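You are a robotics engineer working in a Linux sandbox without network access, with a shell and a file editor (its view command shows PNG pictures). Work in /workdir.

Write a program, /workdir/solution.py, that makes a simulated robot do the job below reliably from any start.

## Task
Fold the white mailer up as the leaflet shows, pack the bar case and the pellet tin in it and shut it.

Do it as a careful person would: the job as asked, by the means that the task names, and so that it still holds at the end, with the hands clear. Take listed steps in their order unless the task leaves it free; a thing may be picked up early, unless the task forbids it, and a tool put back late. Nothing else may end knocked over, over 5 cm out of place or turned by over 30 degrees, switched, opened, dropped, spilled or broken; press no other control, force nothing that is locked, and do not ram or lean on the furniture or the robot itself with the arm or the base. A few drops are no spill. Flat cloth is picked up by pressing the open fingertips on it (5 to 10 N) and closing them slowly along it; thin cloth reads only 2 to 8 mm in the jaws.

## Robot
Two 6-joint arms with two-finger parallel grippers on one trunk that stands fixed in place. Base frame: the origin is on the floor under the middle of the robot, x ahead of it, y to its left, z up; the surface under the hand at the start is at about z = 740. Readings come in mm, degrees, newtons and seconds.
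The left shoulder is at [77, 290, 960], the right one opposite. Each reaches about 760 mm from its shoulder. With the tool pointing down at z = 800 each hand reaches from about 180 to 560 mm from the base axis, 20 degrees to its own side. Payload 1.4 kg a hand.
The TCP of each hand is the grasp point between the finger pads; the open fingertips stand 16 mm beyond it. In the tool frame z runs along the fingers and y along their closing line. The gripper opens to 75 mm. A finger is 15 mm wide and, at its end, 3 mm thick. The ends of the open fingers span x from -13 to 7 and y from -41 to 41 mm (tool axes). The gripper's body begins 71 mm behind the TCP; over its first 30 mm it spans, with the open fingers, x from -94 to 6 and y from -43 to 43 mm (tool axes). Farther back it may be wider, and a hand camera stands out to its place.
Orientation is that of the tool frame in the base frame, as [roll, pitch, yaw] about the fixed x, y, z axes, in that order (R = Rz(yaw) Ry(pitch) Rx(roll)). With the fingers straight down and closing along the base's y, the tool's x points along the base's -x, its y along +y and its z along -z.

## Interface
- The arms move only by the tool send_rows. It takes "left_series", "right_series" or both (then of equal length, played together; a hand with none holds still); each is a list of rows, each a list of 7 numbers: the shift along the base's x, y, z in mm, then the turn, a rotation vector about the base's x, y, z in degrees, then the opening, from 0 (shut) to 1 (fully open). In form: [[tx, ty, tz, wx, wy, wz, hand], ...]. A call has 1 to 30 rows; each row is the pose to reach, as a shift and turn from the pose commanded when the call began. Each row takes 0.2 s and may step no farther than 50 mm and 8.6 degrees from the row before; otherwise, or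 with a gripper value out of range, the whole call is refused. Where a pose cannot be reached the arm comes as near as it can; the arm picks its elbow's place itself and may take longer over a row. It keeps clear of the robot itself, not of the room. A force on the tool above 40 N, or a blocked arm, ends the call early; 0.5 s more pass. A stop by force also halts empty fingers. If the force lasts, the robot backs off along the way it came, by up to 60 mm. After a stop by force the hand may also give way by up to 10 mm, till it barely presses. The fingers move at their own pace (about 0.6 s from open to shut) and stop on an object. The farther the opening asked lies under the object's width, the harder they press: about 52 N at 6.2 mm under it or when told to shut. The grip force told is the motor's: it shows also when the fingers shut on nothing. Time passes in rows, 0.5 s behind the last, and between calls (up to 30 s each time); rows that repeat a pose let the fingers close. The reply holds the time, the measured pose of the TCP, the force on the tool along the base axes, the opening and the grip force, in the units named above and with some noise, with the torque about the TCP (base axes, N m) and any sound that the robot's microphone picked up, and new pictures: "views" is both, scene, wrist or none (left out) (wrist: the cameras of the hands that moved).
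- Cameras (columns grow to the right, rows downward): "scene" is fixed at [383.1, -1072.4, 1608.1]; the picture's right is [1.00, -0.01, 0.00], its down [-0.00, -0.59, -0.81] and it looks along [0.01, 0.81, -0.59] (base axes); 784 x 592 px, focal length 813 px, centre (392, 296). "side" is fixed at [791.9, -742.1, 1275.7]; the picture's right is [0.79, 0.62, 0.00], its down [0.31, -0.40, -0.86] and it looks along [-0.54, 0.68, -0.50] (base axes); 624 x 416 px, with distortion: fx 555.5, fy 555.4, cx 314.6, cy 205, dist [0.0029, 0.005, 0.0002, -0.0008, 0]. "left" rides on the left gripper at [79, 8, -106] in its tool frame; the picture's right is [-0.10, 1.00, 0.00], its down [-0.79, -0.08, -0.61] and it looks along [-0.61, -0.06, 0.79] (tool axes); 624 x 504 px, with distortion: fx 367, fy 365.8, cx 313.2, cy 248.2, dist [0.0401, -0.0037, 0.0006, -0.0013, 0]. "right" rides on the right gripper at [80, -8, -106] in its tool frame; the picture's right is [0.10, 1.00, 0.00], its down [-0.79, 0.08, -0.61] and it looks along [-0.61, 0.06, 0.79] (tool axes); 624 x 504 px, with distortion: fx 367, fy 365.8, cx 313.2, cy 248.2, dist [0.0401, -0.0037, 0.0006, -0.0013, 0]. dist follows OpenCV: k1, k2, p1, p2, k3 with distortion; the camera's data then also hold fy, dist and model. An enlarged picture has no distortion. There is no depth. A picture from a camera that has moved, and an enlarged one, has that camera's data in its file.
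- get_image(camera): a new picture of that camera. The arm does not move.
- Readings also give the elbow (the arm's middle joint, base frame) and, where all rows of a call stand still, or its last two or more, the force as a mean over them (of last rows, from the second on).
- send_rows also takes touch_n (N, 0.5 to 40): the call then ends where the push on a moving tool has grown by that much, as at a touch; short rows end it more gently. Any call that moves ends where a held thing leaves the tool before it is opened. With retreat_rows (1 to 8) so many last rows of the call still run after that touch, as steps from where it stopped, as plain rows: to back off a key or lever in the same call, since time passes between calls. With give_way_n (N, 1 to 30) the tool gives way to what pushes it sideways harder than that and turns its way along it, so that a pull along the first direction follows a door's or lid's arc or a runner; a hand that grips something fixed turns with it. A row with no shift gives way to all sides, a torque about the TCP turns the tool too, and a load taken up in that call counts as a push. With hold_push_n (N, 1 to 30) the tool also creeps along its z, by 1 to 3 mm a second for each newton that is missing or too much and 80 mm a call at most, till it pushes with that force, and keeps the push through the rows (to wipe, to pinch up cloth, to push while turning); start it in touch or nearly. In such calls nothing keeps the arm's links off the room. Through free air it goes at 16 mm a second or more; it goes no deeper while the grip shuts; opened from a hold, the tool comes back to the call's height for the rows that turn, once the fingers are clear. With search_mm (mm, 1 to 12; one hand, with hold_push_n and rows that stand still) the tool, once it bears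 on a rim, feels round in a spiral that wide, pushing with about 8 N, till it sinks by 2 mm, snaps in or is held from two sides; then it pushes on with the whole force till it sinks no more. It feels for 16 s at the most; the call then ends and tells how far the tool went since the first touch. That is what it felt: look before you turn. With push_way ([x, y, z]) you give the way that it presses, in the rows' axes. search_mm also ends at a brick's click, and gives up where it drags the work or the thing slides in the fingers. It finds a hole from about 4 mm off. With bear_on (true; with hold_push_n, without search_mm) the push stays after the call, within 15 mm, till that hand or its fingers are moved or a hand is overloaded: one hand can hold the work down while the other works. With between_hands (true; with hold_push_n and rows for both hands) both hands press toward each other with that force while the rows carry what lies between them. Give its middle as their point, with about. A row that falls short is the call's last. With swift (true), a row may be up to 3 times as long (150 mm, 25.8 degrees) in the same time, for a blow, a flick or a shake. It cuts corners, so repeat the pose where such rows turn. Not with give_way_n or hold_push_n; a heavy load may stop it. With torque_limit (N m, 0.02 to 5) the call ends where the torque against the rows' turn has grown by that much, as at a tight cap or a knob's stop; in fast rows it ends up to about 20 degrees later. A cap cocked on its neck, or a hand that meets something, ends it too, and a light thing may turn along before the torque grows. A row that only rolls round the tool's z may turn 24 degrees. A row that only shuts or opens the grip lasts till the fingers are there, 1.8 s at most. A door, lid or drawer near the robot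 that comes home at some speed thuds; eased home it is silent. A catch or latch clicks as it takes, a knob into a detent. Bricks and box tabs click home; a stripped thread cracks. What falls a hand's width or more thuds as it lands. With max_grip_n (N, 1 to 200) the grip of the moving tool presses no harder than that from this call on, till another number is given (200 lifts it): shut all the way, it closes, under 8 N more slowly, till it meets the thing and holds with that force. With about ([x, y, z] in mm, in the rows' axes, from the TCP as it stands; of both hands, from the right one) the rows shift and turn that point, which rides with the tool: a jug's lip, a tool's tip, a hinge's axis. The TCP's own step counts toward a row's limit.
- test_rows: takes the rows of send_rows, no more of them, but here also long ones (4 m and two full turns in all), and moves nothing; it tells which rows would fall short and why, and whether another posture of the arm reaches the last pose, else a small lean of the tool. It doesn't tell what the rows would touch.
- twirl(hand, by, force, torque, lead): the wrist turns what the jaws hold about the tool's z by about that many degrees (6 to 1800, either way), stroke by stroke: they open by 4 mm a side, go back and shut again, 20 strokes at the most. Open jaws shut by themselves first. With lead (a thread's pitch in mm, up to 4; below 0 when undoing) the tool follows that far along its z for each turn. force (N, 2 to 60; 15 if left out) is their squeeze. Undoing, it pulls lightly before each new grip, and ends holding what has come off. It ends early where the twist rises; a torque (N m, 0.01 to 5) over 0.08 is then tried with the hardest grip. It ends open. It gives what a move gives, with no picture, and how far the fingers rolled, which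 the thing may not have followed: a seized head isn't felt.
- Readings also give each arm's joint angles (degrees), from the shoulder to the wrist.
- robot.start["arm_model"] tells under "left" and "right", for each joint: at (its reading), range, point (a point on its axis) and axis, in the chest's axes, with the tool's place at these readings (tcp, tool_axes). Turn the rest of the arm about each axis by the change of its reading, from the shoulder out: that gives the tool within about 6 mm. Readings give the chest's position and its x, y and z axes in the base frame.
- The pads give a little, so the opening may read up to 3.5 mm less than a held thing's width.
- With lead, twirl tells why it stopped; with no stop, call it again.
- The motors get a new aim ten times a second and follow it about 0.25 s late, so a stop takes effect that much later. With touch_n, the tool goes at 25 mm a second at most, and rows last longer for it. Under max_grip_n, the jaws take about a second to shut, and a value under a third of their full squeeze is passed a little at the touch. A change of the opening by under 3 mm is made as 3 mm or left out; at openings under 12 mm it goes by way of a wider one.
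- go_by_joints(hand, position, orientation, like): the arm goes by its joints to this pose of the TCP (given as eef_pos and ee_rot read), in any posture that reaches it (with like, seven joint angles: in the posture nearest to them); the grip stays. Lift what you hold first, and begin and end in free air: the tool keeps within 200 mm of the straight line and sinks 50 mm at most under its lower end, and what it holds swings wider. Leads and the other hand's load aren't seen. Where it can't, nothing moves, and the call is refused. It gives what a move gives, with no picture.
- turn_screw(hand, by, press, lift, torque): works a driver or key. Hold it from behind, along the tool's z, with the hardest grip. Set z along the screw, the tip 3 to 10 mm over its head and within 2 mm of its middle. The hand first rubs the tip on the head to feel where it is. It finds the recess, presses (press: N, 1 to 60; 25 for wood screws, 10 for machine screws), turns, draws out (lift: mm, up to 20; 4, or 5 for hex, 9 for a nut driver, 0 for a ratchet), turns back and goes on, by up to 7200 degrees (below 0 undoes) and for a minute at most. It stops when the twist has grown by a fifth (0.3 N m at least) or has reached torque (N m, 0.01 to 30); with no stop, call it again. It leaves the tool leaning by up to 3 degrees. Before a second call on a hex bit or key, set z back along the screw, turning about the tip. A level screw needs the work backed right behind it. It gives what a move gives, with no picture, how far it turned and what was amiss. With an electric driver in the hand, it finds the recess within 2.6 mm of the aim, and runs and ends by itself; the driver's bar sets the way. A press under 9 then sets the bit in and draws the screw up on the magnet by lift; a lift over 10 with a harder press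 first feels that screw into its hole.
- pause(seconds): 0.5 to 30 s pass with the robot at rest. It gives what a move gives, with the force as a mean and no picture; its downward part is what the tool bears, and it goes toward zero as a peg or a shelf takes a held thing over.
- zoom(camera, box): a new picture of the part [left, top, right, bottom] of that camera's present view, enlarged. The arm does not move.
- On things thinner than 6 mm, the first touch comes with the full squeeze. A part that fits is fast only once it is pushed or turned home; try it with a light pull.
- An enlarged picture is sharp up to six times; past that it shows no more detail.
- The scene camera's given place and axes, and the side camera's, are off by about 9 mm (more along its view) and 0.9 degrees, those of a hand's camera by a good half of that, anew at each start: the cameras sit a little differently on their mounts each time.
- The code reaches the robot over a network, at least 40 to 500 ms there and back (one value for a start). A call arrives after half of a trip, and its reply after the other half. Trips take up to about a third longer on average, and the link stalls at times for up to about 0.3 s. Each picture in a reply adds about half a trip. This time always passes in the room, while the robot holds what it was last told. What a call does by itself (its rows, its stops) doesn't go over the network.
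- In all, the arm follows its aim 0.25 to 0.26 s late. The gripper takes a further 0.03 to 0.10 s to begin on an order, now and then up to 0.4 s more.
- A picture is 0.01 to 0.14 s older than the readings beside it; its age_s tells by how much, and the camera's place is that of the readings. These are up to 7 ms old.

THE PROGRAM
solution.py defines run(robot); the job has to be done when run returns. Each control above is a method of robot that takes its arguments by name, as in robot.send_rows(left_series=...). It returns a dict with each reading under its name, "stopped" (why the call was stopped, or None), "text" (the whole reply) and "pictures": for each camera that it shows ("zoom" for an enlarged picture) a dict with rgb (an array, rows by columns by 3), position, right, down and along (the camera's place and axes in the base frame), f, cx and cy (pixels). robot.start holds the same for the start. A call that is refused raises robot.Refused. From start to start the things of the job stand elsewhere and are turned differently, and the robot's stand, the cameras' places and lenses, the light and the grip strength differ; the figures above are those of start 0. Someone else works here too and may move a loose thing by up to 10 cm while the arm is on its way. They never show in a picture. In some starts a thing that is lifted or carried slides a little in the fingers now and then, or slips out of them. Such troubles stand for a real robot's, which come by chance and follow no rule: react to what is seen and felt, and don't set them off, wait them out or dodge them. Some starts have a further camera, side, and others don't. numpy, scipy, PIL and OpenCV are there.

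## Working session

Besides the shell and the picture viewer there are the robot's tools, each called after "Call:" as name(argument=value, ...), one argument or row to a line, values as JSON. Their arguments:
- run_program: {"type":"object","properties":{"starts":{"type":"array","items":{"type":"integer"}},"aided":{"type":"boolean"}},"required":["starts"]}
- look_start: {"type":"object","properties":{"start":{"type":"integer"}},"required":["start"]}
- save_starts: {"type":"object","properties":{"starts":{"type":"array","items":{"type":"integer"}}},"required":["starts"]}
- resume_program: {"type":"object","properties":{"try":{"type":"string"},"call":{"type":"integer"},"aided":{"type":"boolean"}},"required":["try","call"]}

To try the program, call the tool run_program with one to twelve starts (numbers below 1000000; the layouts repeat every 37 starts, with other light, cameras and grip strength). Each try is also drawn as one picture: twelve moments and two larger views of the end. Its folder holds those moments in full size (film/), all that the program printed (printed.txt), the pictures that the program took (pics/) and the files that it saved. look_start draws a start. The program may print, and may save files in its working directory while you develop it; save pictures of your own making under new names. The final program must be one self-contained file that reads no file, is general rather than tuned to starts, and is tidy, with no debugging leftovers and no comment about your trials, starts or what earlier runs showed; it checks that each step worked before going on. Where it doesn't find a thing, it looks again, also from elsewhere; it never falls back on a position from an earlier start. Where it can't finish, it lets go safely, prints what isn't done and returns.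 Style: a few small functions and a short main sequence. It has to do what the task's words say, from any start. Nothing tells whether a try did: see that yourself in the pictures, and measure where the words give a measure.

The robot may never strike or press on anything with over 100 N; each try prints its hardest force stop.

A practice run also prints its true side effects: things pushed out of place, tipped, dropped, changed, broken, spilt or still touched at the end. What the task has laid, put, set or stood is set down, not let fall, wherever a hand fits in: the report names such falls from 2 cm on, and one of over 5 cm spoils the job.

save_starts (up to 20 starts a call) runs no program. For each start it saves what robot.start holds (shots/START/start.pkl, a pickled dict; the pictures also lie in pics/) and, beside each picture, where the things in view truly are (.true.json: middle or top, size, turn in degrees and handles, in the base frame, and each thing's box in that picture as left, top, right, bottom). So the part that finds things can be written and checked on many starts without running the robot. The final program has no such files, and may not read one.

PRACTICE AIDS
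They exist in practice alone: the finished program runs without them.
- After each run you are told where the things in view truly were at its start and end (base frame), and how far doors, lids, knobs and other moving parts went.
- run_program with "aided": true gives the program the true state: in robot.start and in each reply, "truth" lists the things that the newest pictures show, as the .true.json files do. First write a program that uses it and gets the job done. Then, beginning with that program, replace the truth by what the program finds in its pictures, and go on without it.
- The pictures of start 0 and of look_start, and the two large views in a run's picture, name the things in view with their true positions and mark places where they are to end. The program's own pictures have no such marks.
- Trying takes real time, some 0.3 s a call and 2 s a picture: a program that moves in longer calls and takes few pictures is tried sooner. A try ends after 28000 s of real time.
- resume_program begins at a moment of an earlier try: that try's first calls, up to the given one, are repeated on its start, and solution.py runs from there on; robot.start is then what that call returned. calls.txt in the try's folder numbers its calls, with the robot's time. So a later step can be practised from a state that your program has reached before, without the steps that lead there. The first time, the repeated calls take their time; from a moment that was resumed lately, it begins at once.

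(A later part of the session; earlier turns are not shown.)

Call:
run_program(
  starts=[25,8,14,32,30,5,11,20,27,35],
  aided=true,
)

```text
start 25: the program ran to its end; ended at 634 s after 260 calls; force stops 0; side effects: none; picture: runs/031_start25/film.png
truly, at the start (base frame, mm): white mailer middle [407.0, -8.0, 741.0], turned -83.0 degrees; bar case middle [676.0, 225.0, 748.0], turned 100.0 degrees; white mailer inside top [411.0, -7.0, 743.0], turned -83.0 degrees; pellet tin middle [322.0, -237.0, 748.0], turned -14.0 degrees; white mailer right front ear middle [339.0, -135.0, 741.0], turned to -0.0 degrees (shut 90.0, open 0.0); white mailer front wall middle [324.0, -18.0, 741.0], turned to 0.0 degrees (shut 90.0, open 0.0); white mailer right outer wall middle [423.0, -136.0, 741.0], turned to -0.0 degrees (shut 90.0, open 0.0); white mailer right wall top middle [427.0, -169.0, 741.0], turned to 0.0 degrees (shut 90.0, open 0.0); white mailer right inner wall middle [431.0, -202.0, 741.0], turned to 0.0 degrees (shut 90.0, open 0.0); white mailer right back ear middle [504.0, -116.0, 741.0], turned to 0.0 degrees (shut 90.0, open 0.0); white mailer back wall middle [492.0, 2.0, 741.0], turned to -0.0 degrees (shut 90.0, open 0.0); white mailer left front ear middle [311.0, 100.0, 741.0], turned to -0.0 degrees (shut 90.0, open 0.0); white mailer left outer wall middle [392.0, 120.0, 741.0], turned to -0.0 degrees (shut 90.0, open 0.0); white mailer right lid wing middle [587.0, -96.0, 741.0], turned to 0.0 degrees (shut 90.0, open 0.0); white mailer left wall top middle [388.0, 154.0, 741.0], turned to 0.0 degrees (shut 90.0, open 0.0); white mailer left back ear middle [476.0, 120.0, 741.0], turned to 0.0 degrees (shut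 90.0, open 0.0)
truly, at the end (base frame, mm): white mailer middle [357.0, 23.0, 741.0], turned -92.0 degrees; bar case middle [388.0, 472.0, 748.0], turned 137.0 degrees; white mailer inside top [361.0, 22.0, 743.0], turned -92.0 degrees; pellet tin middle [384.0, -480.0, 748.0], turned -57.0 degrees; white mailer right lid wing middle [434.0, -89.0, 851.0], turned to 1.4 degrees (shut 90.0, open 0.0); white mailer left lid wing middle [441.0, 130.0, 851.0], turned to 0.0 degrees (shut 90.0, open 0.0); white mailer right inner wall middle [353.0, -114.0, 821.0], turned to 50.2 degrees (shut 90.0, open 0.0); white mailer tuck flap middle [468.0, 19.0, 924.0], turned to -1.3 degrees (shut 90.0, open 0.0); white mailer right wall top middle [353.0, -119.0, 790.0], turned to 5.6 degrees (shut 90.0, open 0.0); white mailer lid middle [438.0, 20.0, 851.0], turned to -15.0 degrees (shut 90.0, open 0.0); white mailer right back ear middle [388.0, -75.0, 773.0], turned to 86.9 degrees (shut 90.0, open 0.0); white mailer right front ear middle [316.0, -76.0, 775.0], turned to 79.4 degrees (shut 90.0, open 0.0); white mailer left front ear middle [320.0, 127.0, 775.0], turned to 69.8 degrees (shut 90.0, open 0.0); white mailer left back ear middle [394.0, 118.0, 773.0], turned to 87.3 degrees (shut 90.0, open 0.0); white mailer right outer wall middle [354.0, -96.0, 764.0], turned to 47.9 degrees (shut 90.0, open 0.0); white mailer left wall top middle [361.0, 185.0, 742.0], turned to 0.3 degrees (shut 90.0, open 0.0)
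truly, parts that move: white mailer right front ear turns from 90 (shut) to 0 (open) degrees: -0 at the start, -32.4 to 171.1 on the way, 79.4 at the end; white mailer front wall turns from 90 (shut) to 0 (open) degrees: 0 at the start, 0 to 148 on the way, 75.7 at the end; white mailer right outer wall turns from 90 (shut) to 0 (open) degrees: -0 at the start, -0.1 to 90.5 on the way, 47.9 at the end; white mailer right wall top turns from 90 (shut) to 0 (open) degrees: 0 at the start, 0 to 84.2 on the way, 5.6 at the end; white mailer right inner wall turns from 90 (shut) to 0 (open) degrees: 0 at the start, 0 to 100.8 on the way, 50.2 at the end; white mailer right back ear turns from 90 (shut) to 0 (open) degrees: 0 at the start, -28.2 to 171.9 on the way, 86.9 at the end; white mailer back wall turns from 90 (shut) to 0 (open) degrees: -0 at the start, -0.3 to 147.1 on the way, 83.1 at the end; white mailer left front ear turns from 90 (shut) to 0 (open) degrees: -0 at the start, -32.4 to 171.9 on the way, 69.8 at the end
Trying to fold the right side wall, the inner wall does not go down.
Trying to fold the right side wall, the inner wall does not go down.
Trying to fold the right side wall, a move was stopped: stopped in row 4 (right hand): the held thing left the tool; the commanded pose is now the measured one.
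Trying to fold the right side wall, a move was stopped: stopped in row 1 (right hand): the held thing left the tool; the commanded pose is now the measured one.
FAILED do(rig,9) it was not possible to fold the right side wall

start 8: the program ran to its end; ended at 887 s after 396 calls; force stops 3, the hardest at 40 N; side effects: none; picture: runs/031_start8/film.png
truly, at the start (base frame, mm): white mailer middle [457.0, -141.0, 741.0], turned -122.0 degrees; bar case middle [524.0, 249.0, 748.0], turned 125.0 degrees; white mailer inside top [461.0, -143.0, 743.0], turned -122.0 degrees; pellet tin middle [541.0, -434.0, 748.0], turned 19.0 degrees; white mailer right inner wall middle [354.0, -307.0, 741.0], turned to 0.0 degrees (shut 90.0, open 0.0); white mailer right wall top middle [372.0, -279.0, 741.0], turned to 0.0 degrees (shut 90.0, open 0.0); white mailer right outer wall middle [389.0, -250.0, 741.0], turned to -0.0 degrees (shut 90.0, open 0.0); white mailer right back ear middle [466.0, -285.0, 741.0], turned to 0.0 degrees (shut 90.0, open 0.0); white mailer right lid wing middle [542.0, -322.0, 741.0], turned to 0.0 degrees (shut 90.0, open 0.0)
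truly, at the end (base frame, mm): white mailer middle [354.0, -19.0, 741.0], turned -83.0 degrees; bar case middle [383.0, -11.0, 751.0], turned 97.0 degrees; white mailer inside top [358.0, -19.0, 743.0], turned -83.0 degrees; pellet tin middle [336.0, -24.0, 751.0], turned 45.0 degrees; white mailer right wall top middle [365.0, -114.0, 803.0], turned to 81.8 degrees (shut 90.0, open 0.0); white mailer left wall top middle [342.0, 75.0, 803.0], turned to 80.5 degrees (shut 90.0, open 0.0); white mailer right lid wing middle [365.0, -101.0, 778.0], turned to 101.7 degrees (shut 90.0, open 0.0); white mailer left lid wing middle [345.0, 63.0, 778.0], turned to 101.7 degrees (shut 90.0, open 0.0); white mailer right outer wall middle [366.0, -117.0, 772.0], turned to 89.6 degrees (shut 90.0, open 0.0); white mailer right inner wall middle [365.0, -110.0, 774.0], turned to 97.5 degrees (shut 90.0, open 0.0); white mailer left outer wall middle [342.0, 79.0, 772.0], turned to 89.6 degrees (shut 90.0, open 0.0); white mailer left inner wall middle [343.0, 72.0, 774.0], turned to 98.7 degrees (shut 90.0, open 0.0); white mailer left back ear middle [372.0, 79.0, 770.0], turned to 89.5 degrees (shut 90.0, open 0.0); white mailer right front ear middle [335.0, -117.0, 771.0], turned to 89.5 degrees (shut 90.0, open 0.0); white mailer right back ear middle [395.0, -110.0, 770.0], turned to 89.5 degrees (shut 90.0, open 0.0); white mailer left front ear middle [312.0, 72.0, 771.0], turned to 89.5 degrees (shut 90.0, open 0.0)
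truly, parts that move: white mailer right inner wall turns from 90 (shut) to 0 (open) degrees: 0 at the start, 0 to 107.8 on the way, 97.5 at the end; white mailer right wall top turns from 90 (shut) to 0 (open) degrees: 0 at the start, -0.1 to 97.2 on the way, 81.8 at the end; white mailer right outer wall turns from 90 (shut) to 0 (open) degrees: -0 at the start, -1 to 89.9 on the way, 89.6 at the end; white mailer right back ear turns from 90 (shut) to 0 (open) degrees: 0 at the start, -27.9 to 163.9 on the way, 89.5 at the end; white mailer right lid wing turns from 90 (shut) to 0 (open) degrees: 0 at the start, -1.4 to 172 on the way, 101.7 at the end; white mailer left front ear turns from 90 (shut) to 0 (open) degrees: -0 at the start, -29.7 to 172 on the way, 89.5 at the end; white mailer front wall turns from 90 (shut) to 0 (open) degrees: 0 at the start, 0 to 147.4 on the way, 89.3 at the end; white mailer left outer wall turns from 90 (shut) to 0 (open) degrees: -0 at the start, -0.1 to 90.4 on the way, 89.6 at the end
Trying to line the blank up, a move was stopped: stopped in row 5 (right hand): the force on the tool passed its limit at 40 N (the readings are from after the stop); the commanded pose is now the measured one.
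Trying to line the blank up, a move was stopped: stopped in row 5 (right hand): the force on the tool passed its limit at 40 N (the readings are from after the stop); the commanded pose is now the measured one.
Trying to fold the left side wall, the inner wall does not go down.
Trying to fold the left side wall, the inner wall does not go down.
Trying to fold the right lid wing, a move was stopped: stopped in row 9 (left hand): the force on the tool passed its limit at 40 N (the readings are from after the stop); the commanded pose is now the measured one.

start 14: the program ran to its end; ended at 624 s after 282 calls; force stops 2, the hardest at 40 N; side effects: none; picture: runs/031_start14/film.png
truly, at the start (base frame, mm): white mailer middle [428.0, 92.0, 741.0], turned -49.0 degrees; bar case middle [429.0, 391.0, 748.0], turned -119.0 degrees; white mailer inside top [431.0, 95.0, 743.0], turned -49.0 degrees; pellet tin middle [350.0, -211.0, 748.0], turned -96.0 degrees; white mailer front wall middle [364.0, 37.0, 741.0], turned to 0.0 degrees (shut 90.0, open 0.0); white mailer left inner wall middle [300.0, 241.0, 741.0], turned to 0.0 degrees (shut 90.0, open 0.0); white mailer left wall top middle [322.0, 216.0, 741.0], turned to 0.0 degrees (shut 90.0, open 0.0); white mailer left front ear middle [287.0, 128.0, 741.0], turned to -0.0 degrees (shut 90.0, open 0.0); white mailer left outer wall middle [344.0, 190.0, 741.0], turned to -0.0 degrees (shut 90.0, open 0.0); white mailer right front ear middle [442.0, -52.0, 741.0], turned to -0.0 degrees (shut 90.0, open 0.0); white mailer left back ear middle [413.0, 236.0, 741.0], turned to 0.0 degrees (shut 90.0, open 0.0); white mailer left lid wing middle [484.0, 284.0, 741.0], turned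 to 0.0 degrees (shut 90.0, open 0.0); white mailer right outer wall middle [512.0, -6.0, 741.0], turned to -0.0 degrees (shut 90.0, open 0.0); white mailer back wall middle [492.0, 147.0, 741.0], turned to -0.0 degrees (shut 90.0, open 0.0); white mailer right wall top middle [534.0, -31.0, 741.0], turned to 0.0 degrees (shut 90.0, open 0.0); white mailer right inner wall middle [556.0, -57.0, 741.0], turned to 0.0 degrees (shut 90.0, open 0.0)
truly, at the end (base frame, mm): white mailer middle [330.0, 35.0, 741.0], turned -89.0 degrees; bar case middle [353.0, 483.0, 748.0], turned -101.0 degrees; white mailer inside top [334.0, 35.0, 743.0], turned -89.0 degrees; pellet tin middle [380.0, -466.0, 748.0], turned -141.0 degrees; white mailer right lid wing middle [414.0, -73.0, 851.0], turned to 1.4 degrees (shut 90.0, open 0.0); white mailer left lid wing middle [410.0, 146.0, 851.0], turned to 0.1 degrees (shut 90.0, open 0.0); white mailer right inner wall middle [333.0, -94.0, 823.0], turned to 15.7 degrees (shut 90.0, open 0.0); white mailer tuck flap middle [444.0, 38.0, 923.0], turned to -1.3 degrees (shut 90.0, open 0.0); white mailer right wall top middle [333.0, -103.0, 792.0], turned to 41.8 degrees (shut 90.0, open 0.0); white mailer lid middle [412.0, 37.0, 850.0], turned to -15.9 degrees (shut 90.0, open 0.0); white mailer right back ear middle [366.0, -60.0, 773.0], turned to 86.5 degrees (shut 90.0, open 0.0); white mailer left back ear middle [362.0, 133.0, 773.0], turned to 85.1 degrees (shut 90.0, open 0.0); white mailer right outer wall middle [332.0, -83.0, 765.0], turned to 49.6 degrees (shut 90.0, open 0.0); white mailer right front ear middle [300.0, -61.0, 772.0], turned to 88.3 degrees (shut 90.0, open 0.0); white mailer left front ear middle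 [296.0, 130.0, 772.0], turned to 88.2 degrees (shut 90.0, open 0.0); white mailer left wall top middle [326.0, 198.0, 742.0], turned to -0.0 degrees (shut 90.0, open 0.0)
truly, parts that move: white mailer front wall turns from 90 (shut) to 0 (open) degrees: 0 at the start, 0 to 148.5 on the way, 86.4 at the end; white mailer left inner wall turns from 90 (shut) to 0 (open) degrees: 0 at the start, 0 to 0 on the way, -0 at the end; white mailer left wall top turns from 90 (shut) to 0 (open) degrees: 0 at the start, 0 to 0 on the way, -0 at the end; white mailer left front ear turns from 90 (shut) to 0 (open) degrees: -0 at the start, -34.7 to 172 on the way, 88.2 at the end; white mailer left outer wall turns from 90 (shut) to 0 (open) degrees: -0 at the start, -0.1 to 1 on the way, 0.6 at the end; white mailer right front ear turns from 90 (shut) to 0 (open) degrees: -0 at the start, -34.7 to 172 on the way, 88.3 at the end; white mailer left back ear turns from 90 (shut) to 0 (open) degrees: 0 at the start, -32.2 to 168.1 on the way, 85.1 at the end; white mailer left lid wing turns from 90 (shut) to 0 (open) degrees: 0 at the start, 0 to 0.1 on the way, 0.1 at the end
Trying to fold the left ears, a move was stopped: stopped in row 8 (left hand): the force on the tool passed its limit at 40 N (the readings are from after the stop); the commanded pose is now the measured one.
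Trying to fold the left ears, a move was stopped: stopped in row 5 (left hand): the force on the tool passed its limit at 40 N (the readings are from after the stop); the commanded pose is now the measured one.
Trying to fold the right side wall, the inner wall does not go down.
Trying to fold the right side wall, the inner wall does not go down.
Trying to fold the right side wall, the inner wall does not go down.
FAILED do(rig,9) it was not possible to fold the right side wall

start 32: the program ran to its end; ended at 799 s after 314 calls; force stops 1, the hardest at 40 N; side effects: none; picture: runs/031_start32/film.png
truly, at the start (base frame, mm): white mailer middle [377.0, -52.0, 741.0], turned 52.0 degrees; bar case middle [637.0, 322.0, 748.0], turned -12.0 degrees; white mailer inside top [374.0, -50.0, 743.0], turned 52.0 degrees; pellet tin middle [435.0, -285.0, 748.0], turned -128.0 degrees; white mailer left outer wall middle [297.0, -153.0, 741.0], turned to -0.0 degrees (shut 90.0, open 0.0); white mailer left wall top middle [275.0, -180.0, 741.0], turned to 0.0 degrees (shut 90.0, open 0.0); white mailer left back ear middle [238.0, -94.0, 741.0], turned to 0.0 degrees (shut 90.0, open 0.0); white mailer left front ear middle [368.0, -197.0, 741.0], turned to -0.0 degrees (shut 90.0, open 0.0); white mailer left inner wall middle [255.0, -206.0, 741.0], turned to 0.0 degrees (shut 90.0, open 0.0); white mailer back wall middle [311.0, 0.0, 741.0], turned to -0.0 degrees (shut 90.0, open 0.0); white mailer front wall middle [443.0, -105.0, 741.0], turned to 0.0 degrees (shut 90.0, open 0.0); white mailer left lid wing middle [177.0, -34.0, 741.0], turned to 0.0 degrees (shut 90.0, open 0.0); white mailer lid middle [246.0, 52.0, 741.0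], turned to -0.0 degrees (shut 90.0, open 0.0); white mailer right outer wall middle [457.0, 49.0, 741.0], turned to -0.0 degrees (shut 90.0, open 0.0); white mailer right back ear middle [386.0, 92.0, 741.0], turned to 0.0 degrees (shut 90.0, open 0.0); white mailer right front ear middle [516.0, -11.0, 741.0], turned to -0.0 degrees (shut 90.0, open 0.0)
truly, at the end (base frame, mm): white mailer middle [355.0, -16.0, 741.0], turned -85.0 degrees; bar case middle [385.0, -8.0, 751.0], turned -85.0 degrees; white mailer inside top [359.0, -16.0, 743.0], turned -85.0 degrees; pellet tin middle [339.0, -22.0, 751.0], turned -128.0 degrees; white mailer left wall top middle [347.0, 79.0, 803.0], turned to 80.5 degrees (shut 90.0, open 0.0); white mailer right wall top middle [364.0, -111.0, 803.0], turned to 80.4 degrees (shut 90.0, open 0.0); white mailer left lid wing middle [349.0, 66.0, 778.0], turned to 101.7 degrees (shut 90.0, open 0.0); white mailer right lid wing middle [364.0, -98.0, 778.0], turned to 101.7 degrees (shut 90.0, open 0.0); white mailer left outer wall middle [347.0, 82.0, 772.0], turned to 89.6 degrees (shut 90.0, open 0.0); white mailer left inner wall middle [347.0, 75.0, 774.0], turned to 98.8 degrees (shut 90.0, open 0.0); white mailer right outer wall middle [364.0, -114.0, 772.0], turned to 89.6 degrees (shut 90.0, open 0.0); white mailer right inner wall middle [363.0, -107.0, 774.0], turned to 98.8 degrees (shut 90.0, open 0.0); white mailer left back ear middle [377.0, 81.0, 770.0], turned to 89.5 degrees (shut 90.0, open 0.0); white mailer right front ear middle [333.0, -114.0, 771.0], turned to 89.5 degrees (shut 90.0, open 0.0); white mailer right back ear middle [393.0, -108.0, 770.0], turned to 89.5 degrees (shut 90.0, open 0.0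); white mailer left front ear middle [317.0, 76.0, 771.0], turned to 89.5 degrees (shut 90.0, open 0.0)
truly, parts that move: white mailer left outer wall turns from 90 (shut) to 0 (open) degrees: -0 at the start, -0.1 to 90 on the way, 89.6 at the end; white mailer left wall top turns from 90 (shut) to 0 (open) degrees: 0 at the start, 0 to 98.1 on the way, 80.5 at the end; white mailer left back ear turns from 90 (shut) to 0 (open) degrees: 0 at the start, -22.2 to 171.9 on the way, 89.5 at the end; white mailer left front ear turns from 90 (shut) to 0 (open) degrees: -0 at the start, -27.9 to 171.8 on the way, 89.5 at the end; white mailer left inner wall turns from 90 (shut) to 0 (open) degrees: 0 at the start, 0 to 104 on the way, 98.8 at the end; white mailer back wall turns from 90 (shut) to 0 (open) degrees: -0 at the start, -0.3 to 144.4 on the way, 91 at the end; white mailer front wall turns from 90 (shut) to 0 (open) degrees: 0 at the start, 0 to 146.5 on the way, 89.3 at the end; white mailer left lid wing turns from 90 (shut) to 0 (open) degrees: 0 at the start, 0 to 172 on the way, 101.7 at the end
Trying to fold the left ears, a move was stopped: stopped in row 8 (left hand): the force on the tool passed its limit at 40 N (the readings are from after the stop); the commanded pose is now the measured one.

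start 30: the program ran to its end; ended at 772 s after 317 calls; force stops 3, the hardest at 40 N; side effects: none; picture: runs/031_start30/film.png
truly, at the start (base frame, mm): white mailer middle [458.0, 61.0, 741.0], turned -119.0 degrees; bar case middle [624.0, 416.0, 748.0], turned -138.0 degrees; white mailer inside top [461.0, 59.0, 743.0], turned -119.0 degrees; pellet tin middle [681.0, -180.0, 748.0], turned -73.0 degrees; white mailer right inner wall middle [363.0, -111.0, 741.0], turned to 0.0 degrees (shut 90.0, open 0.0); white mailer left front ear middle [442.0, 205.0, 741.0], turned to -0.0 degrees (shut 90.0, open 0.0); white mailer right wall top middle [379.0, -82.0, 741.0], turned to 0.0 degrees (shut 90.0, open 0.0)
truly, at the end (base frame, mm): white mailer middle [364.0, -6.0, 741.0], turned -82.0 degrees; bar case middle [394.0, 4.0, 751.0], turned 98.0 degrees; white mailer inside top [368.0, -6.0, 743.0], turned -82.0 degrees; pellet tin middle [348.0, -11.0, 751.0], turned -75.0 degrees; white mailer right wall top middle [377.0, -101.0, 803.0], turned to 80.7 degrees (shut 90.0, open 0.0); white mailer left wall top middle [352.0, 88.0, 803.0], turned to 80.9 degrees (shut 90.0, open 0.0); white mailer right lid wing middle [376.0, -88.0, 778.0], turned to 101.7 degrees (shut 90.0, open 0.0); white mailer right outer wall middle [377.0, -104.0, 772.0], turned to 89.6 degrees (shut 90.0, open 0.0); white mailer left lid wing middle [355.0, 76.0, 778.0], turned to 101.7 degrees (shut 90.0, open 0.0); white mailer right inner wall middle [376.0, -97.0, 774.0], turned to 98.5 degrees (shut 90.0, open 0.0); white mailer left outer wall middle [351.0, 91.0, 772.0], turned to 89.6 degrees (shut 90.0, open 0.0); white mailer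 left inner wall middle [352.0, 84.0, 774.0], turned to 98.3 degrees (shut 90.0, open 0.0); white mailer left back ear middle [381.0, 92.0, 770.0], turned to 89.5 degrees (shut 90.0, open 0.0); white mailer right front ear middle [347.0, -105.0, 771.0], turned to 89.5 degrees (shut 90.0, open 0.0); white mailer right back ear middle [406.0, -97.0, 770.0], turned to 89.5 degrees (shut 90.0, open 0.0); white mailer left front ear middle [322.0, 84.0, 771.0], turned to 89.5 degrees (shut 90.0, open 0.0)
truly, parts that move: white mailer right inner wall turns from 90 (shut) to 0 (open) degrees: 0 at the start, 0 to 109.4 on the way, 98.5 at the end; white mailer left front ear turns from 90 (shut) to 0 (open) degrees: -0 at the start, -35.1 to 172 on the way, 89.5 at the end; white mailer right wall top turns from 90 (shut) to 0 (open) degrees: 0 at the start, 0 to 97.8 on the way, 80.7 at the end; white mailer right outer wall turns from 90 (shut) to 0 (open) degrees: -0 at the start, -0.4 to 89.9 on the way, 89.6 at the end; white mailer right back ear turns from 90 (shut) to 0 (open) degrees: 0 at the start, -27.9 to 165.5 on the way, 89.5 at the end; white mailer left outer wall turns from 90 (shut) to 0 (open) degrees: -0 at the start, -0.1 to 90 on the way, 89.6 at the end; white mailer front wall turns from 90 (shut) to 0 (open) degrees: 0 at the start, 0 to 148.6 on the way, 89.3 at the end; white mailer left wall top turns from 90 (shut) to 0 (open) degrees: 0 at the start, 0 to 98.1 on the way, 80.9 at the end
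Trying to fold the left ears, a move was stopped: stopped in row 8 (left hand): the force on the tool passed its limit at 40 N (the readings are from after the stop); the commanded pose is now the measured one.
Trying to fold the left ears, a move was stopped: stopped in row 5 (left hand): the force on the tool passed its limit at 40 N (the readings are from after the stop); the commanded pose is now the measured one.
Trying to fold the left ears, a move was stopped: stopped in row 5 (left hand): the force on the tool passed its limit at 40 N (the readings are from after the stop); the commanded pose is now the measured one.

start 5: the program ran to its end; ended at 572 s after 253 calls; force stops 1, the hardest at 40 N; side effects: none; picture: runs/031_start5/film.png
truly, at the start (base frame, mm): white mailer middle [391.0, -150.0, 741.0], turned -172.0 degrees; bar case middle [364.0, 141.0, 748.0], turned -75.0 degrees; white mailer inside top [392.0, -154.0, 743.0], turned -172.0 degrees; pellet tin middle [284.0, -482.0, 748.0], turned -37.0 degrees; white mailer right front ear middle [262.0, -84.0, 741.0], turned to -0.0 degrees (shut 90.0, open 0.0); white mailer front wall middle [379.0, -66.0, 741.0], turned to 0.0 degrees (shut 90.0, open 0.0); white mailer right back ear middle [286.0, -249.0, 741.0], turned to 0.0 degrees (shut 90.0, open 0.0); white mailer right lid wing middle [307.0, -331.0, 741.0], turned to 0.0 degrees (shut 90.0, open 0.0); white mailer right outer wall middle [264.0, -168.0, 741.0], turned to -0.0 degrees (shut 90.0, open 0.0); white mailer right wall top middle [230.0, -173.0, 741.0], turned to 0.0 degrees (shut 90.0, open 0.0); white mailer right inner wall middle [197.0, -178.0, 741.0], turned to 0.0 degrees (shut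 90.0, open 0.0); white mailer back wall middle [403.0, -234.0, 741.0], turned to -0.0 degrees (shut 90.0, open 0.0); white mailer lid middle [415.0, -316.0, 741.0], turned to -0.0 degrees (shut 90.0, open 0.0); white mailer left front ear middle [497.0, -51.0, 741.0], turned to -0.0 degrees (shut 90.0, open 0.0); white mailer tuck flap middle [426.0, -394.0, 741.0], turned to -0.0 degrees (shut 90.0, open 0.0); white mailer left lid wing middle [523.0, -300.0, 741.0], turned to 0.0 degrees (shut 90.0, open 0.0)
truly, at the end (base frame, mm): white mailer middle [359.0, 27.0, 741.0], turned -93.0 degrees; bar case middle [395.0, 471.0, 748.0], turned -19.0 degrees; white mailer inside top [363.0, 27.0, 743.0], turned -93.0 degrees; pellet tin middle [376.0, -479.0, 748.0], turned -27.0 degrees; white mailer right lid wing middle [424.0, -86.0, 854.0], turned to 1.5 degrees (shut 90.0, open 0.0); white mailer left lid wing middle [436.0, 133.0, 854.0], turned to 0.1 degrees (shut 90.0, open 0.0); white mailer tuck flap middle [450.0, 23.0, 930.0], turned to -1.3 degrees (shut 90.0, open 0.0); white mailer right inner wall middle [353.0, -90.0, 813.0], turned to 45.9 degrees (shut 90.0, open 0.0); white mailer right wall top middle [352.0, -112.0, 790.0], turned to 45.8 degrees (shut 90.0, open 0.0); white mailer lid middle [430.0, 23.0, 853.0], turned to -8.9 degrees (shut 90.0, open 0.0); white mailer right back ear middle [387.0, -72.0, 773.0], turned to 83.9 degrees (shut 90.0, open 0.0); white mailer right front ear middle [313.0, -73.0, 776.0], turned to 73.0 degrees (shut 90.0, open 0.0); white mailer right outer wall middle [353.0, -92.0, 764.0], turned to 47.2 degrees (shut 90.0, open 0.0); white mailer left front ear middle [323.0, 124.0, 776.0], turned to 88.1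 degrees (shut 90.0, open 0.0); white mailer left back ear middle [396.0, 121.0, 773.0], turned to 87.3 degrees (shut 90.0, open 0.0); white mailer left wall top middle [366.0, 190.0, 742.0], turned to -0.0 degrees (shut 90.0, open 0.0)
truly, parts that move: white mailer right front ear turns from 90 (shut) to 0 (open) degrees: -0 at the start, -29 to 171 on the way, 73 at the end; white mailer front wall turns from 90 (shut) to 0 (open) degrees: 0 at the start, 0 to 147.3 on the way, 72.7 at the end; white mailer right back ear turns from 90 (shut) to 0 (open) degrees: 0 at the start, -27.9 to 166.4 on the way, 83.9 at the end; white mailer right lid wing turns from 90 (shut) to 0 (open) degrees: 0 at the start, 0 to 4.3 on the way, 1.5 at the end; white mailer right outer wall turns from 90 (shut) to 0 (open) degrees: -0 at the start, -0.1 to 90.5 on the way, 47.2 at the end; white mailer right wall top turns from 90 (shut) to 0 (open) degrees: 0 at the start, 0 to 90.2 on the way, 45.8 at the end; white mailer right inner wall turns from 90 (shut) to 0 (open) degrees: 0 at the start, 0 to 85.2 on the way, 45.9 at the end; white mailer back wall turns from 90 (shut) to 0 (open) degrees: -0 at the start, -0.3 to 146.8 on the way, 85.1 at the end
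Trying to fold the right side wall, the inner wall does not go down.
Trying to fold the right side wall, the inner wall does not go down.
Trying to fold the right side wall, a move was stopped: stopped in row 4 (right hand): the force on the tool passed its limit at 40 N (the readings are from after the stop); the commanded pose is now the measured one.
FAILED do(rig,9) it was not possible to fold the right side wall

start 11: the program ran to its end; ended at 998 s after 415 calls; force stops 1, the hardest at 40 N; side effects: none; picture: runs/031_start11/film.png
truly, at the start (base frame, mm): white mailer middle [395.0, 51.0, 741.0], turned -20.0 degrees; bar case middle [361.0, 461.0, 748.0], turned 179.0 degrees; white mailer inside top [397.0, 55.0, 743.0], turned -20.0 degrees; pellet tin middle [345.0, -191.0, 748.0], turned -72.0 degrees; white mailer left front ear middle [255.0, 14.0, 741.0], turned to -0.0 degrees (shut 90.0, open 0.0); white mailer front wall middle [366.0, -28.0, 741.0], turned to 0.0 degrees (shut 90.0, open 0.0); white mailer left outer wall middle [274.0, 95.0, 741.0], turned to -0.0 degrees (shut 90.0, open 0.0); white mailer left wall top middle [242.0, 107.0, 741.0], turned to 0.0 degrees (shut 90.0, open 0.0); white mailer left back ear middle [313.0, 170.0, 741.0], turned to 0.0 degrees (shut 90.0, open 0.0); white mailer left inner wall middle [211.0, 118.0, 741.0], turned to 0.0 degrees (shut 90.0, open 0.0); white mailer left lid wing middle [350.0, 246.0, 741.0], turned to 0.0 degrees (shut 90.0, open 0.0); white mailer right front ear middle [478.0, -68.0, 741.0], turned to -0.0 degrees (shut 90.0, open 0.0); white mailer back wall middle [425.0, 131.0, 741.0], turned to -0.0 degrees (shut 90.0, open 0.0); white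 mailer lid middle [453.0, 208.0, 741.0], turned to -0.0 degrees (shut 90.0, open 0.0); white mailer right outer wall middle [517.0, 7.0, 741.0], turned to -0.0 degrees (shut 90.0, open 0.0); white mailer tuck flap middle [480.0, 283.0, 741.0], turned to -0.0 degrees (shut 90.0, open 0.0)
truly, at the end (base frame, mm): white mailer middle [310.0, 30.0, 741.0], turned -85.0 degrees; bar case middle [340.0, 36.0, 751.0], turned 95.0 degrees; white mailer inside top [314.0, 30.0, 743.0], turned -85.0 degrees; pellet tin middle [293.0, 26.0, 751.0], turned -81.0 degrees; white mailer left wall top middle [301.0, 125.0, 803.0], turned to 80.5 degrees (shut 90.0, open 0.0); white mailer right wall top middle [319.0, -65.0, 803.0], turned to 80.4 degrees (shut 90.0, open 0.0); white mailer left lid wing middle [304.0, 112.0, 778.0], turned to 101.7 degrees (shut 90.0, open 0.0); white mailer left outer wall middle [301.0, 128.0, 772.0], turned to 89.6 degrees (shut 90.0, open 0.0); white mailer right lid wing middle [319.0, -53.0, 778.0], turned to 99.1 degrees (shut 90.0, open 0.0); white mailer left inner wall middle [302.0, 121.0, 774.0], turned to 98.7 degrees (shut 90.0, open 0.0); white mailer right outer wall middle [319.0, -68.0, 772.0], turned to 89.6 degrees (shut 90.0, open 0.0); white mailer right inner wall middle [318.0, -61.0, 774.0], turned to 98.9 degrees (shut 90.0, open 0.0); white mailer left back ear middle [331.0, 127.0, 770.0], turned to 89.5 degrees (shut 90.0, open 0.0); white mailer left front ear middle [271.0, 122.0, 771.0], turned to 89.5 degrees (shut 90.0, open 0.0); white mailer right front ear middle [288.0, -68.0, 771.0], turned to 89.5 degrees (shut 90.0, open 0.0); white mailer right back ear middle [348.0, -62.0, 770.0], turned to 89.5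 degrees (shut 90.0, open 0.0)
truly, parts that move: white mailer left front ear turns from 90 (shut) to 0 (open) degrees: -0 at the start, -24.2 to 171.9 on the way, 89.5 at the end; white mailer front wall turns from 90 (shut) to 0 (open) degrees: 0 at the start, 0 to 145.1 on the way, 89.2 at the end; white mailer left outer wall turns from 90 (shut) to 0 (open) degrees: -0 at the start, -0.1 to 90 on the way, 89.6 at the end; white mailer left wall top turns from 90 (shut) to 0 (open) degrees: 0 at the start, 0 to 98.3 on the way, 80.5 at the end; white mailer left back ear turns from 90 (shut) to 0 (open) degrees: 0 at the start, -27.9 to 172 on the way, 89.5 at the end; white mailer left inner wall turns from 90 (shut) to 0 (open) degrees: 0 at the start, 0 to 110.7 on the way, 98.7 at the end; white mailer left lid wing turns from 90 (shut) to 0 (open) degrees: 0 at the start, -3.2 to 172 on the way, 101.7 at the end; white mailer right front ear turns from 90 (shut) to 0 (open) degrees: -0 at the start, -24.2 to 168.1 on the way, 89.5 at the end
Trying to fold the right side wall, the inner wall does not go down.
Trying to fold the right side wall, the inner wall does not go down.
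Trying to fold the right side wall, a move was stopped: stopped in row 4 (right hand): the held thing left the tool; the commanded pose is now the measured one.
Trying to fold the right lid wing, a move was stopped: stopped in row 6 (left hand): the force on the tool passed its limit at 40 N (the readings are from after the stop); the commanded pose is now the measured one.
Trying to fold the right lid wing, the right hand cannot reach [314. -80. 860.].

start 20: the program ran to its end; ended at 628 s after 275 calls; force stops 0; side effects: none; picture: runs/031_start20/film.png
truly, at the start (base frame, mm): white mailer middle [466.0, 47.0, 741.0], turned 158.0 degrees; bar case middle [419.0, 293.0, 748.0], turned -116.0 degrees; white mailer inside top [465.0, 43.0, 743.0], turned 158.0 degrees; pellet tin middle [518.0, -259.0, 748.0], turned 48.0 degrees; white mailer right inner wall middle [284.0, 120.0, 741.0], turned to 0.0 degrees (shut 90.0, open 0.0); white mailer right wall top middle [315.0, 108.0, 741.0], turned to 0.0 degrees (shut 90.0, open 0.0); white mailer right outer wall middle [347.0, 95.0, 741.0], turned to -0.0 degrees (shut 90.0, open 0.0); white mailer right front ear middle [387.0, 168.0, 741.0], turned to -0.0 degrees (shut 90.0, open 0.0); white mailer right back ear middle [325.0, 14.0, 741.0], turned to 0.0 degrees (shut 90.0, open 0.0); white mailer right lid wing middle [302.0, -68.0, 741.0], turned to 0.0 degrees (shut 90.0, open 0.0); white mailer front wall middle [498.0, 125.0, 741.0], turned to 0.0 degrees (shut 90.0, open 0.0); white mailer back wall middle [435.0, -32.0, 741.0], turned to -0.0 degrees (shut 90.0, open 0.0); white mailer lid middle [403.0, -108.0, 741.0], turned to -0.0 degrees (shut 90.0, open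 0.0); white mailer tuck flap middle [374.0, -182.0, 741.0], turned to -0.0 degrees (shut 90.0, open 0.0); white mailer left front ear middle [607.0, 79.0, 741.0], turned to -0.0 degrees (shut 90.0, open 0.0); white mailer left outer wall middle [586.0, -2.0, 741.0], turned to -0.0 degrees (shut 90.0, open 0.0)
truly, at the end (base frame, mm): white mailer middle [328.0, 28.0, 741.0], turned -89.0 degrees; bar case middle [364.0, 483.0, 748.0], turned -85.0 degrees; white mailer inside top [332.0, 28.0, 743.0], turned -89.0 degrees; pellet tin middle [371.0, -476.0, 748.0], turned 13.0 degrees; white mailer right lid wing middle [408.0, -80.0, 852.0], turned to 1.4 degrees (shut 90.0, open 0.0); white mailer left lid wing middle [406.0, 138.0, 852.0], turned to 0.2 degrees (shut 90.0, open 0.0); white mailer right inner wall middle [329.0, -97.0, 820.0], turned to 24.3 degrees (shut 90.0, open 0.0); white mailer tuck flap middle [435.0, 29.0, 926.0], turned to -1.2 degrees (shut 90.0, open 0.0); white mailer right wall top middle [329.0, -111.0, 790.0], turned to 44.9 degrees (shut 90.0, open 0.0); white mailer lid middle [407.0, 29.0, 851.0], turned to -13.0 degrees (shut 90.0, open 0.0); white mailer right back ear middle [362.0, -68.0, 773.0], turned to 86.1 degrees (shut 90.0, open 0.0); white mailer left back ear middle [361.0, 124.0, 773.0], turned to 87.7 degrees (shut 90.0, open 0.0); white mailer right outer wall middle [329.0, -90.0, 764.0], turned to 48.1 degrees (shut 90.0, open 0.0); white mailer right front ear middle [296.0, -68.0, 772.0], turned to 86.9 degrees (shut 90.0, open 0.0); white mailer left front ear middle [294.0, 124.0, 772.0], turned to 88.5 degrees (shut 90.0, open 0.0); white mailer left wall top middle [326.0, 191.0, 742.0], turned to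 -0.1 degrees (shut 90.0, open 0.0)
truly, parts that move: white mailer right inner wall turns from 90 (shut) to 0 (open) degrees: 0 at the start, 0 to 63.5 on the way, 24.3 at the end; white mailer right wall top turns from 90 (shut) to 0 (open) degrees: 0 at the start, 0 to 96.5 on the way, 44.9 at the end; white mailer right outer wall turns from 90 (shut) to 0 (open) degrees: -0 at the start, -0.1 to 90.5 on the way, 48.1 at the end; white mailer right front ear turns from 90 (shut) to 0 (open) degrees: -0 at the start, -28 to 170 on the way, 86.9 at the end; white mailer right back ear turns from 90 (shut) to 0 (open) degrees: 0 at the start, -27.9 to 168.8 on the way, 86.1 at the end; white mailer right lid wing turns from 90 (shut) to 0 (open) degrees: 0 at the start, 0 to 4.5 on the way, 1.4 at the end; white mailer front wall turns from 90 (shut) to 0 (open) degrees: 0 at the start, 0 to 147.1 on the way, 85.6 at the end; white mailer back wall turns from 90 (shut) to 0 (open) degrees: -0 at the start, -0.3 to 146.8 on the way, 82.9 at the end
Trying to clear the bar case away, a move was stopped: stopped in row 4 (left hand): the held thing left the tool; the commanded pose is now the measured one.
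Trying to fold the right side wall, the inner wall does not go down.
Trying to fold the right side wall, the inner wall does not go down.
Trying to fold the right side wall, the inner wall does not go down.
FAILED do(rig,9) it was not possible to fold the right side wall

start 27: the program ran to its end; ended at 628 s after 273 calls; force stops 0; side effects: none; picture: runs/031_start27/film.png
truly, at the start (base frame, mm): white mailer middle [425.0, -40.0, 741.0], turned -76.0 degrees; bar case middle [513.0, 325.0, 748.0], turned 32.0 degrees; white mailer inside top [429.0, -39.0, 743.0], turned -76.0 degrees; pellet tin middle [498.0, -349.0, 748.0], turned -173.0 degrees; white mailer right front ear middle [374.0, -175.0, 741.0], turned to -0.0 degrees (shut 90.0, open 0.0); white mailer front wall middle [343.0, -60.0, 741.0], turned to 0.0 degrees (shut 90.0, open 0.0); white mailer right outer wall middle [457.0, -165.0, 741.0], turned to -0.0 degrees (shut 90.0, open 0.0); white mailer right wall top middle [465.0, -198.0, 741.0], turned to 0.0 degrees (shut 90.0, open 0.0); white mailer left front ear middle [315.0, 55.0, 741.0], turned to -0.0 degrees (shut 90.0, open 0.0); white mailer right inner wall middle [473.0, -230.0, 741.0], turned to 0.0 degrees (shut 90.0, open 0.0); white mailer right back ear middle [535.0, -134.0, 741.0], turned to 0.0 degrees (shut 90.0, open 0.0); white mailer back wall middle [507.0, -19.0, 741.0], turned to -0.0 degrees (shut 90.0, open 0.0); white mailer left outer wall middle [393.0, 85.0, 741.0], turned to -0.0 degrees (shut 90.0, open 0.0); white mailer left wall top middle [385.0, 118.0, 741.0], turned to 0.0 degrees (shut 90.0, open 0.0); white mailer left back ear middle [476.0, 96.0, 741.0], turned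 to 0.0 degrees (shut 90.0, open 0.0); white mailer left inner wall middle [377.0, 150.0, 741.0], turned to 0.0 degrees (shut 90.0, open 0.0)
truly, at the end (base frame, mm): white mailer middle [340.0, 27.0, 741.0], turned -87.0 degrees; bar case middle [373.0, 488.0, 748.0], turned 68.0 degrees; white mailer inside top [344.0, 28.0, 743.0], turned -87.0 degrees; pellet tin middle [395.0, -466.0, 748.0], turned 167.0 degrees; white mailer right lid wing middle [424.0, -78.0, 852.0], turned to 1.4 degrees (shut 90.0, open 0.0); white mailer left lid wing middle [414.0, 141.0, 852.0], turned to 0.0 degrees (shut 90.0, open 0.0); white mailer right inner wall middle [347.0, -101.0, 821.0], turned to 23.2 degrees (shut 90.0, open 0.0); white mailer tuck flap middle [448.0, 33.0, 925.0], turned to -1.3 degrees (shut 90.0, open 0.0); white mailer right wall top middle [347.0, -112.0, 790.0], turned to 40.6 degrees (shut 90.0, open 0.0); white mailer lid middle [419.0, 31.0, 851.0], turned to -14.8 degrees (shut 90.0, open 0.0); white mailer right back ear middle [378.0, -67.0, 773.0], turned to 87.6 degrees (shut 90.0, open 0.0); white mailer right outer wall middle [346.0, -92.0, 764.0], turned to 47.5 degrees (shut 90.0, open 0.0); white mailer right front ear middle [313.0, -70.0, 772.0], turned to 87.9 degrees (shut 90.0, open 0.0); white mailer left back ear middle [369.0, 125.0, 773.0], turned to 86.6 degrees (shut 90.0, open 0.0); white mailer left front ear middle [303.0, 121.0, 772.0], turned to 88.5 degrees (shut 90.0, open 0.0); white mailer left wall top middle [332.0, 190.0, 742.0], turned to -0.0 degrees (shut 90.0, open 0.0)
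truly, parts that move: white mailer right front ear turns from 90 (shut) to 0 (open) degrees: -0 at the start, -29 to 172 on the way, 87.9 at the end; white mailer front wall turns from 90 (shut) to 0 (open) degrees: 0 at the start, 0 to 147.3 on the way, 85.4 at the end; white mailer right outer wall turns from 90 (shut) to 0 (open) degrees: -0 at the start, -0.2 to 90.6 on the way, 47.5 at the end; white mailer right wall top turns from 90 (shut) to 0 (open) degrees: 0 at the start, 0 to 88.8 on the way, 40.6 at the end; white mailer left front ear turns from 90 (shut) to 0 (open) degrees: -0 at the start, -29 to 171.9 on the way, 88.5 at the end; white mailer right inner wall turns from 90 (shut) to 0 (open) degrees: 0 at the start, 0 to 57.7 on the way, 23.2 at the end; white mailer right back ear turns from 90 (shut) to 0 (open) degrees: 0 at the start, -29.7 to 170.6 on the way, 87.6 at the end; white mailer back wall turns from 90 (shut) to 0 (open) degrees: -0 at the start, -0.3 to 147.4 on the way, 84.1 at the end
Trying to fold the right side wall, the inner wall does not go down.
Trying to fold the right side wall, the inner wall does not go down.
FAILED do(rig,9) it was not possible to fold the right side wall

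start 35: the program ran to its end; ended at 586 s after 251 calls; force stops 0; side effects: none; picture: runs/031_start35/film.png
truly, at the start (base frame, mm): white mailer middle [405.0, 5.0, 741.0], turned 168.0 degrees; bar case middle [276.0, 263.0, 748.0], turned -176.0 degrees; white mailer inside top [404.0, 1.0, 743.0], turned 168.0 degrees; pellet tin middle [465.0, -329.0, 748.0], turned -151.0 degrees; white mailer right front ear middle [305.0, 111.0, 741.0], turned to -0.0 degrees (shut 90.0, open 0.0); white mailer right outer wall middle [278.0, 32.0, 741.0], turned to -0.0 degrees (shut 90.0, open 0.0); white mailer right wall top middle [245.0, 39.0, 741.0], turned to 0.0 degrees (shut 90.0, open 0.0); white mailer right inner wall middle [213.0, 46.0, 741.0], turned to 0.0 degrees (shut 90.0, open 0.0); white mailer front wall middle [422.0, 88.0, 741.0], turned to 0.0 degrees (shut 90.0, open 0.0); white mailer right back ear middle [271.0, -52.0, 741.0], turned to 0.0 degrees (shut 90.0, open 0.0); white mailer tuck flap middle [354.0, -236.0, 741.0], turned to -0.0 degrees (shut 90.0, open 0.0); white mailer back wall middle [387.0, -78.0, 741.0], turned to -0.0 degrees (shut 90.0, open 0.0); white mailer left front ear middle [538.0, 62.0, 741.0], turned to -0.0 degrees (shut 90.0, open 0.0); white mailer right lid wing middle [263.0, -136.0, 741.0], turned to 0.0 degrees (shut 90.0, open 0.0); white mailer left outer wall middle [531.0, -21.0, 741.0], turned to -0.0 degrees (shut 90.0, open 0.0); white mailer lid middle [370.0, -159.0, 741.0], turned to -0.0 degrees (shut 90.0, open 0.0)
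truly, at the end (base frame, mm): white mailer middle [341.0, 35.0, 741.0], turned -88.0 degrees; bar case middle [375.0, 488.0, 748.0], turned -135.0 degrees; white mailer inside top [345.0, 35.0, 743.0], turned -88.0 degrees; pellet tin middle [388.0, -465.0, 748.0], turned -175.0 degrees; white mailer right lid wing middle [419.0, -72.0, 853.0], turned to 1.5 degrees (shut 90.0, open 0.0); white mailer left lid wing middle [411.0, 147.0, 853.0], turned to 0.0 degrees (shut 90.0, open 0.0); white mailer tuck flap middle [439.0, 39.0, 928.0], turned to -1.2 degrees (shut 90.0, open 0.0); white mailer right inner wall middle [346.0, -82.0, 818.0], turned to 31.6 degrees (shut 90.0, open 0.0); white mailer right wall top middle [346.0, -102.0, 792.0], turned to 49.4 degrees (shut 90.0, open 0.0); white mailer lid middle [415.0, 38.0, 852.0], turned to -12.4 degrees (shut 90.0, open 0.0); white mailer right back ear middle [377.0, -60.0, 773.0], turned to 86.8 degrees (shut 90.0, open 0.0); white mailer left back ear middle [370.0, 132.0, 773.0], turned to 87.9 degrees (shut 90.0, open 0.0); white mailer right outer wall middle [346.0, -83.0, 765.0], turned to 49.7 degrees (shut 90.0, open 0.0); white mailer right front ear middle [311.0, -62.0, 773.0], turned to 88.4 degrees (shut 90.0, open 0.0); white mailer left front ear middle [304.0, 129.0, 773.0], turned to 88.5 degrees (shut 90.0, open 0.0); white mailer left wall top middle [334.0, 197.0, 742.0], turned to -0.0 degrees (shut 90.0, open 0.0)
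truly, parts that move: white mailer right front ear turns from 90 (shut) to 0 (open) degrees: -0 at the start, -31.4 to 172 on the way, 88.4 at the end; white mailer right outer wall turns from 90 (shut) to 0 (open) degrees: -0 at the start, -0.1 to 90.5 on the way, 49.7 at the end; white mailer right wall top turns from 90 (shut) to 0 (open) degrees: 0 at the start, 0 to 89.3 on the way, 49.4 at the end; white mailer right inner wall turns from 90 (shut) to 0 (open) degrees: 0 at the start, 0 to 64.4 on the way, 31.6 at the end; white mailer front wall turns from 90 (shut) to 0 (open) degrees: 0 at the start, 0 to 147.8 on the way, 84.3 at the end; white mailer right back ear turns from 90 (shut) to 0 (open) degrees: 0 at the start, -27.9 to 170.3 on the way, 86.8 at the end; white mailer tuck flap turns from 90 (shut) to 0 (open) degrees: -0 at the start, -1.4 to 8 on the way, -1.2 at the end; white mailer back wall turns from 90 (shut) to 0 (open) degrees: -0 at the start, -0.3 to 146.9 on the way, 85.2 at the end
Trying to fold the right side wall, the inner wall does not go down.
Trying to fold the right side wall, the inner wall does not go down.
Trying to fold the right side wall, the inner wall does not go down.
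Trying to fold the right side wall, the inner wall does not go down.
FAILED do(rig,9) it was not possible to fold the right side wall
```

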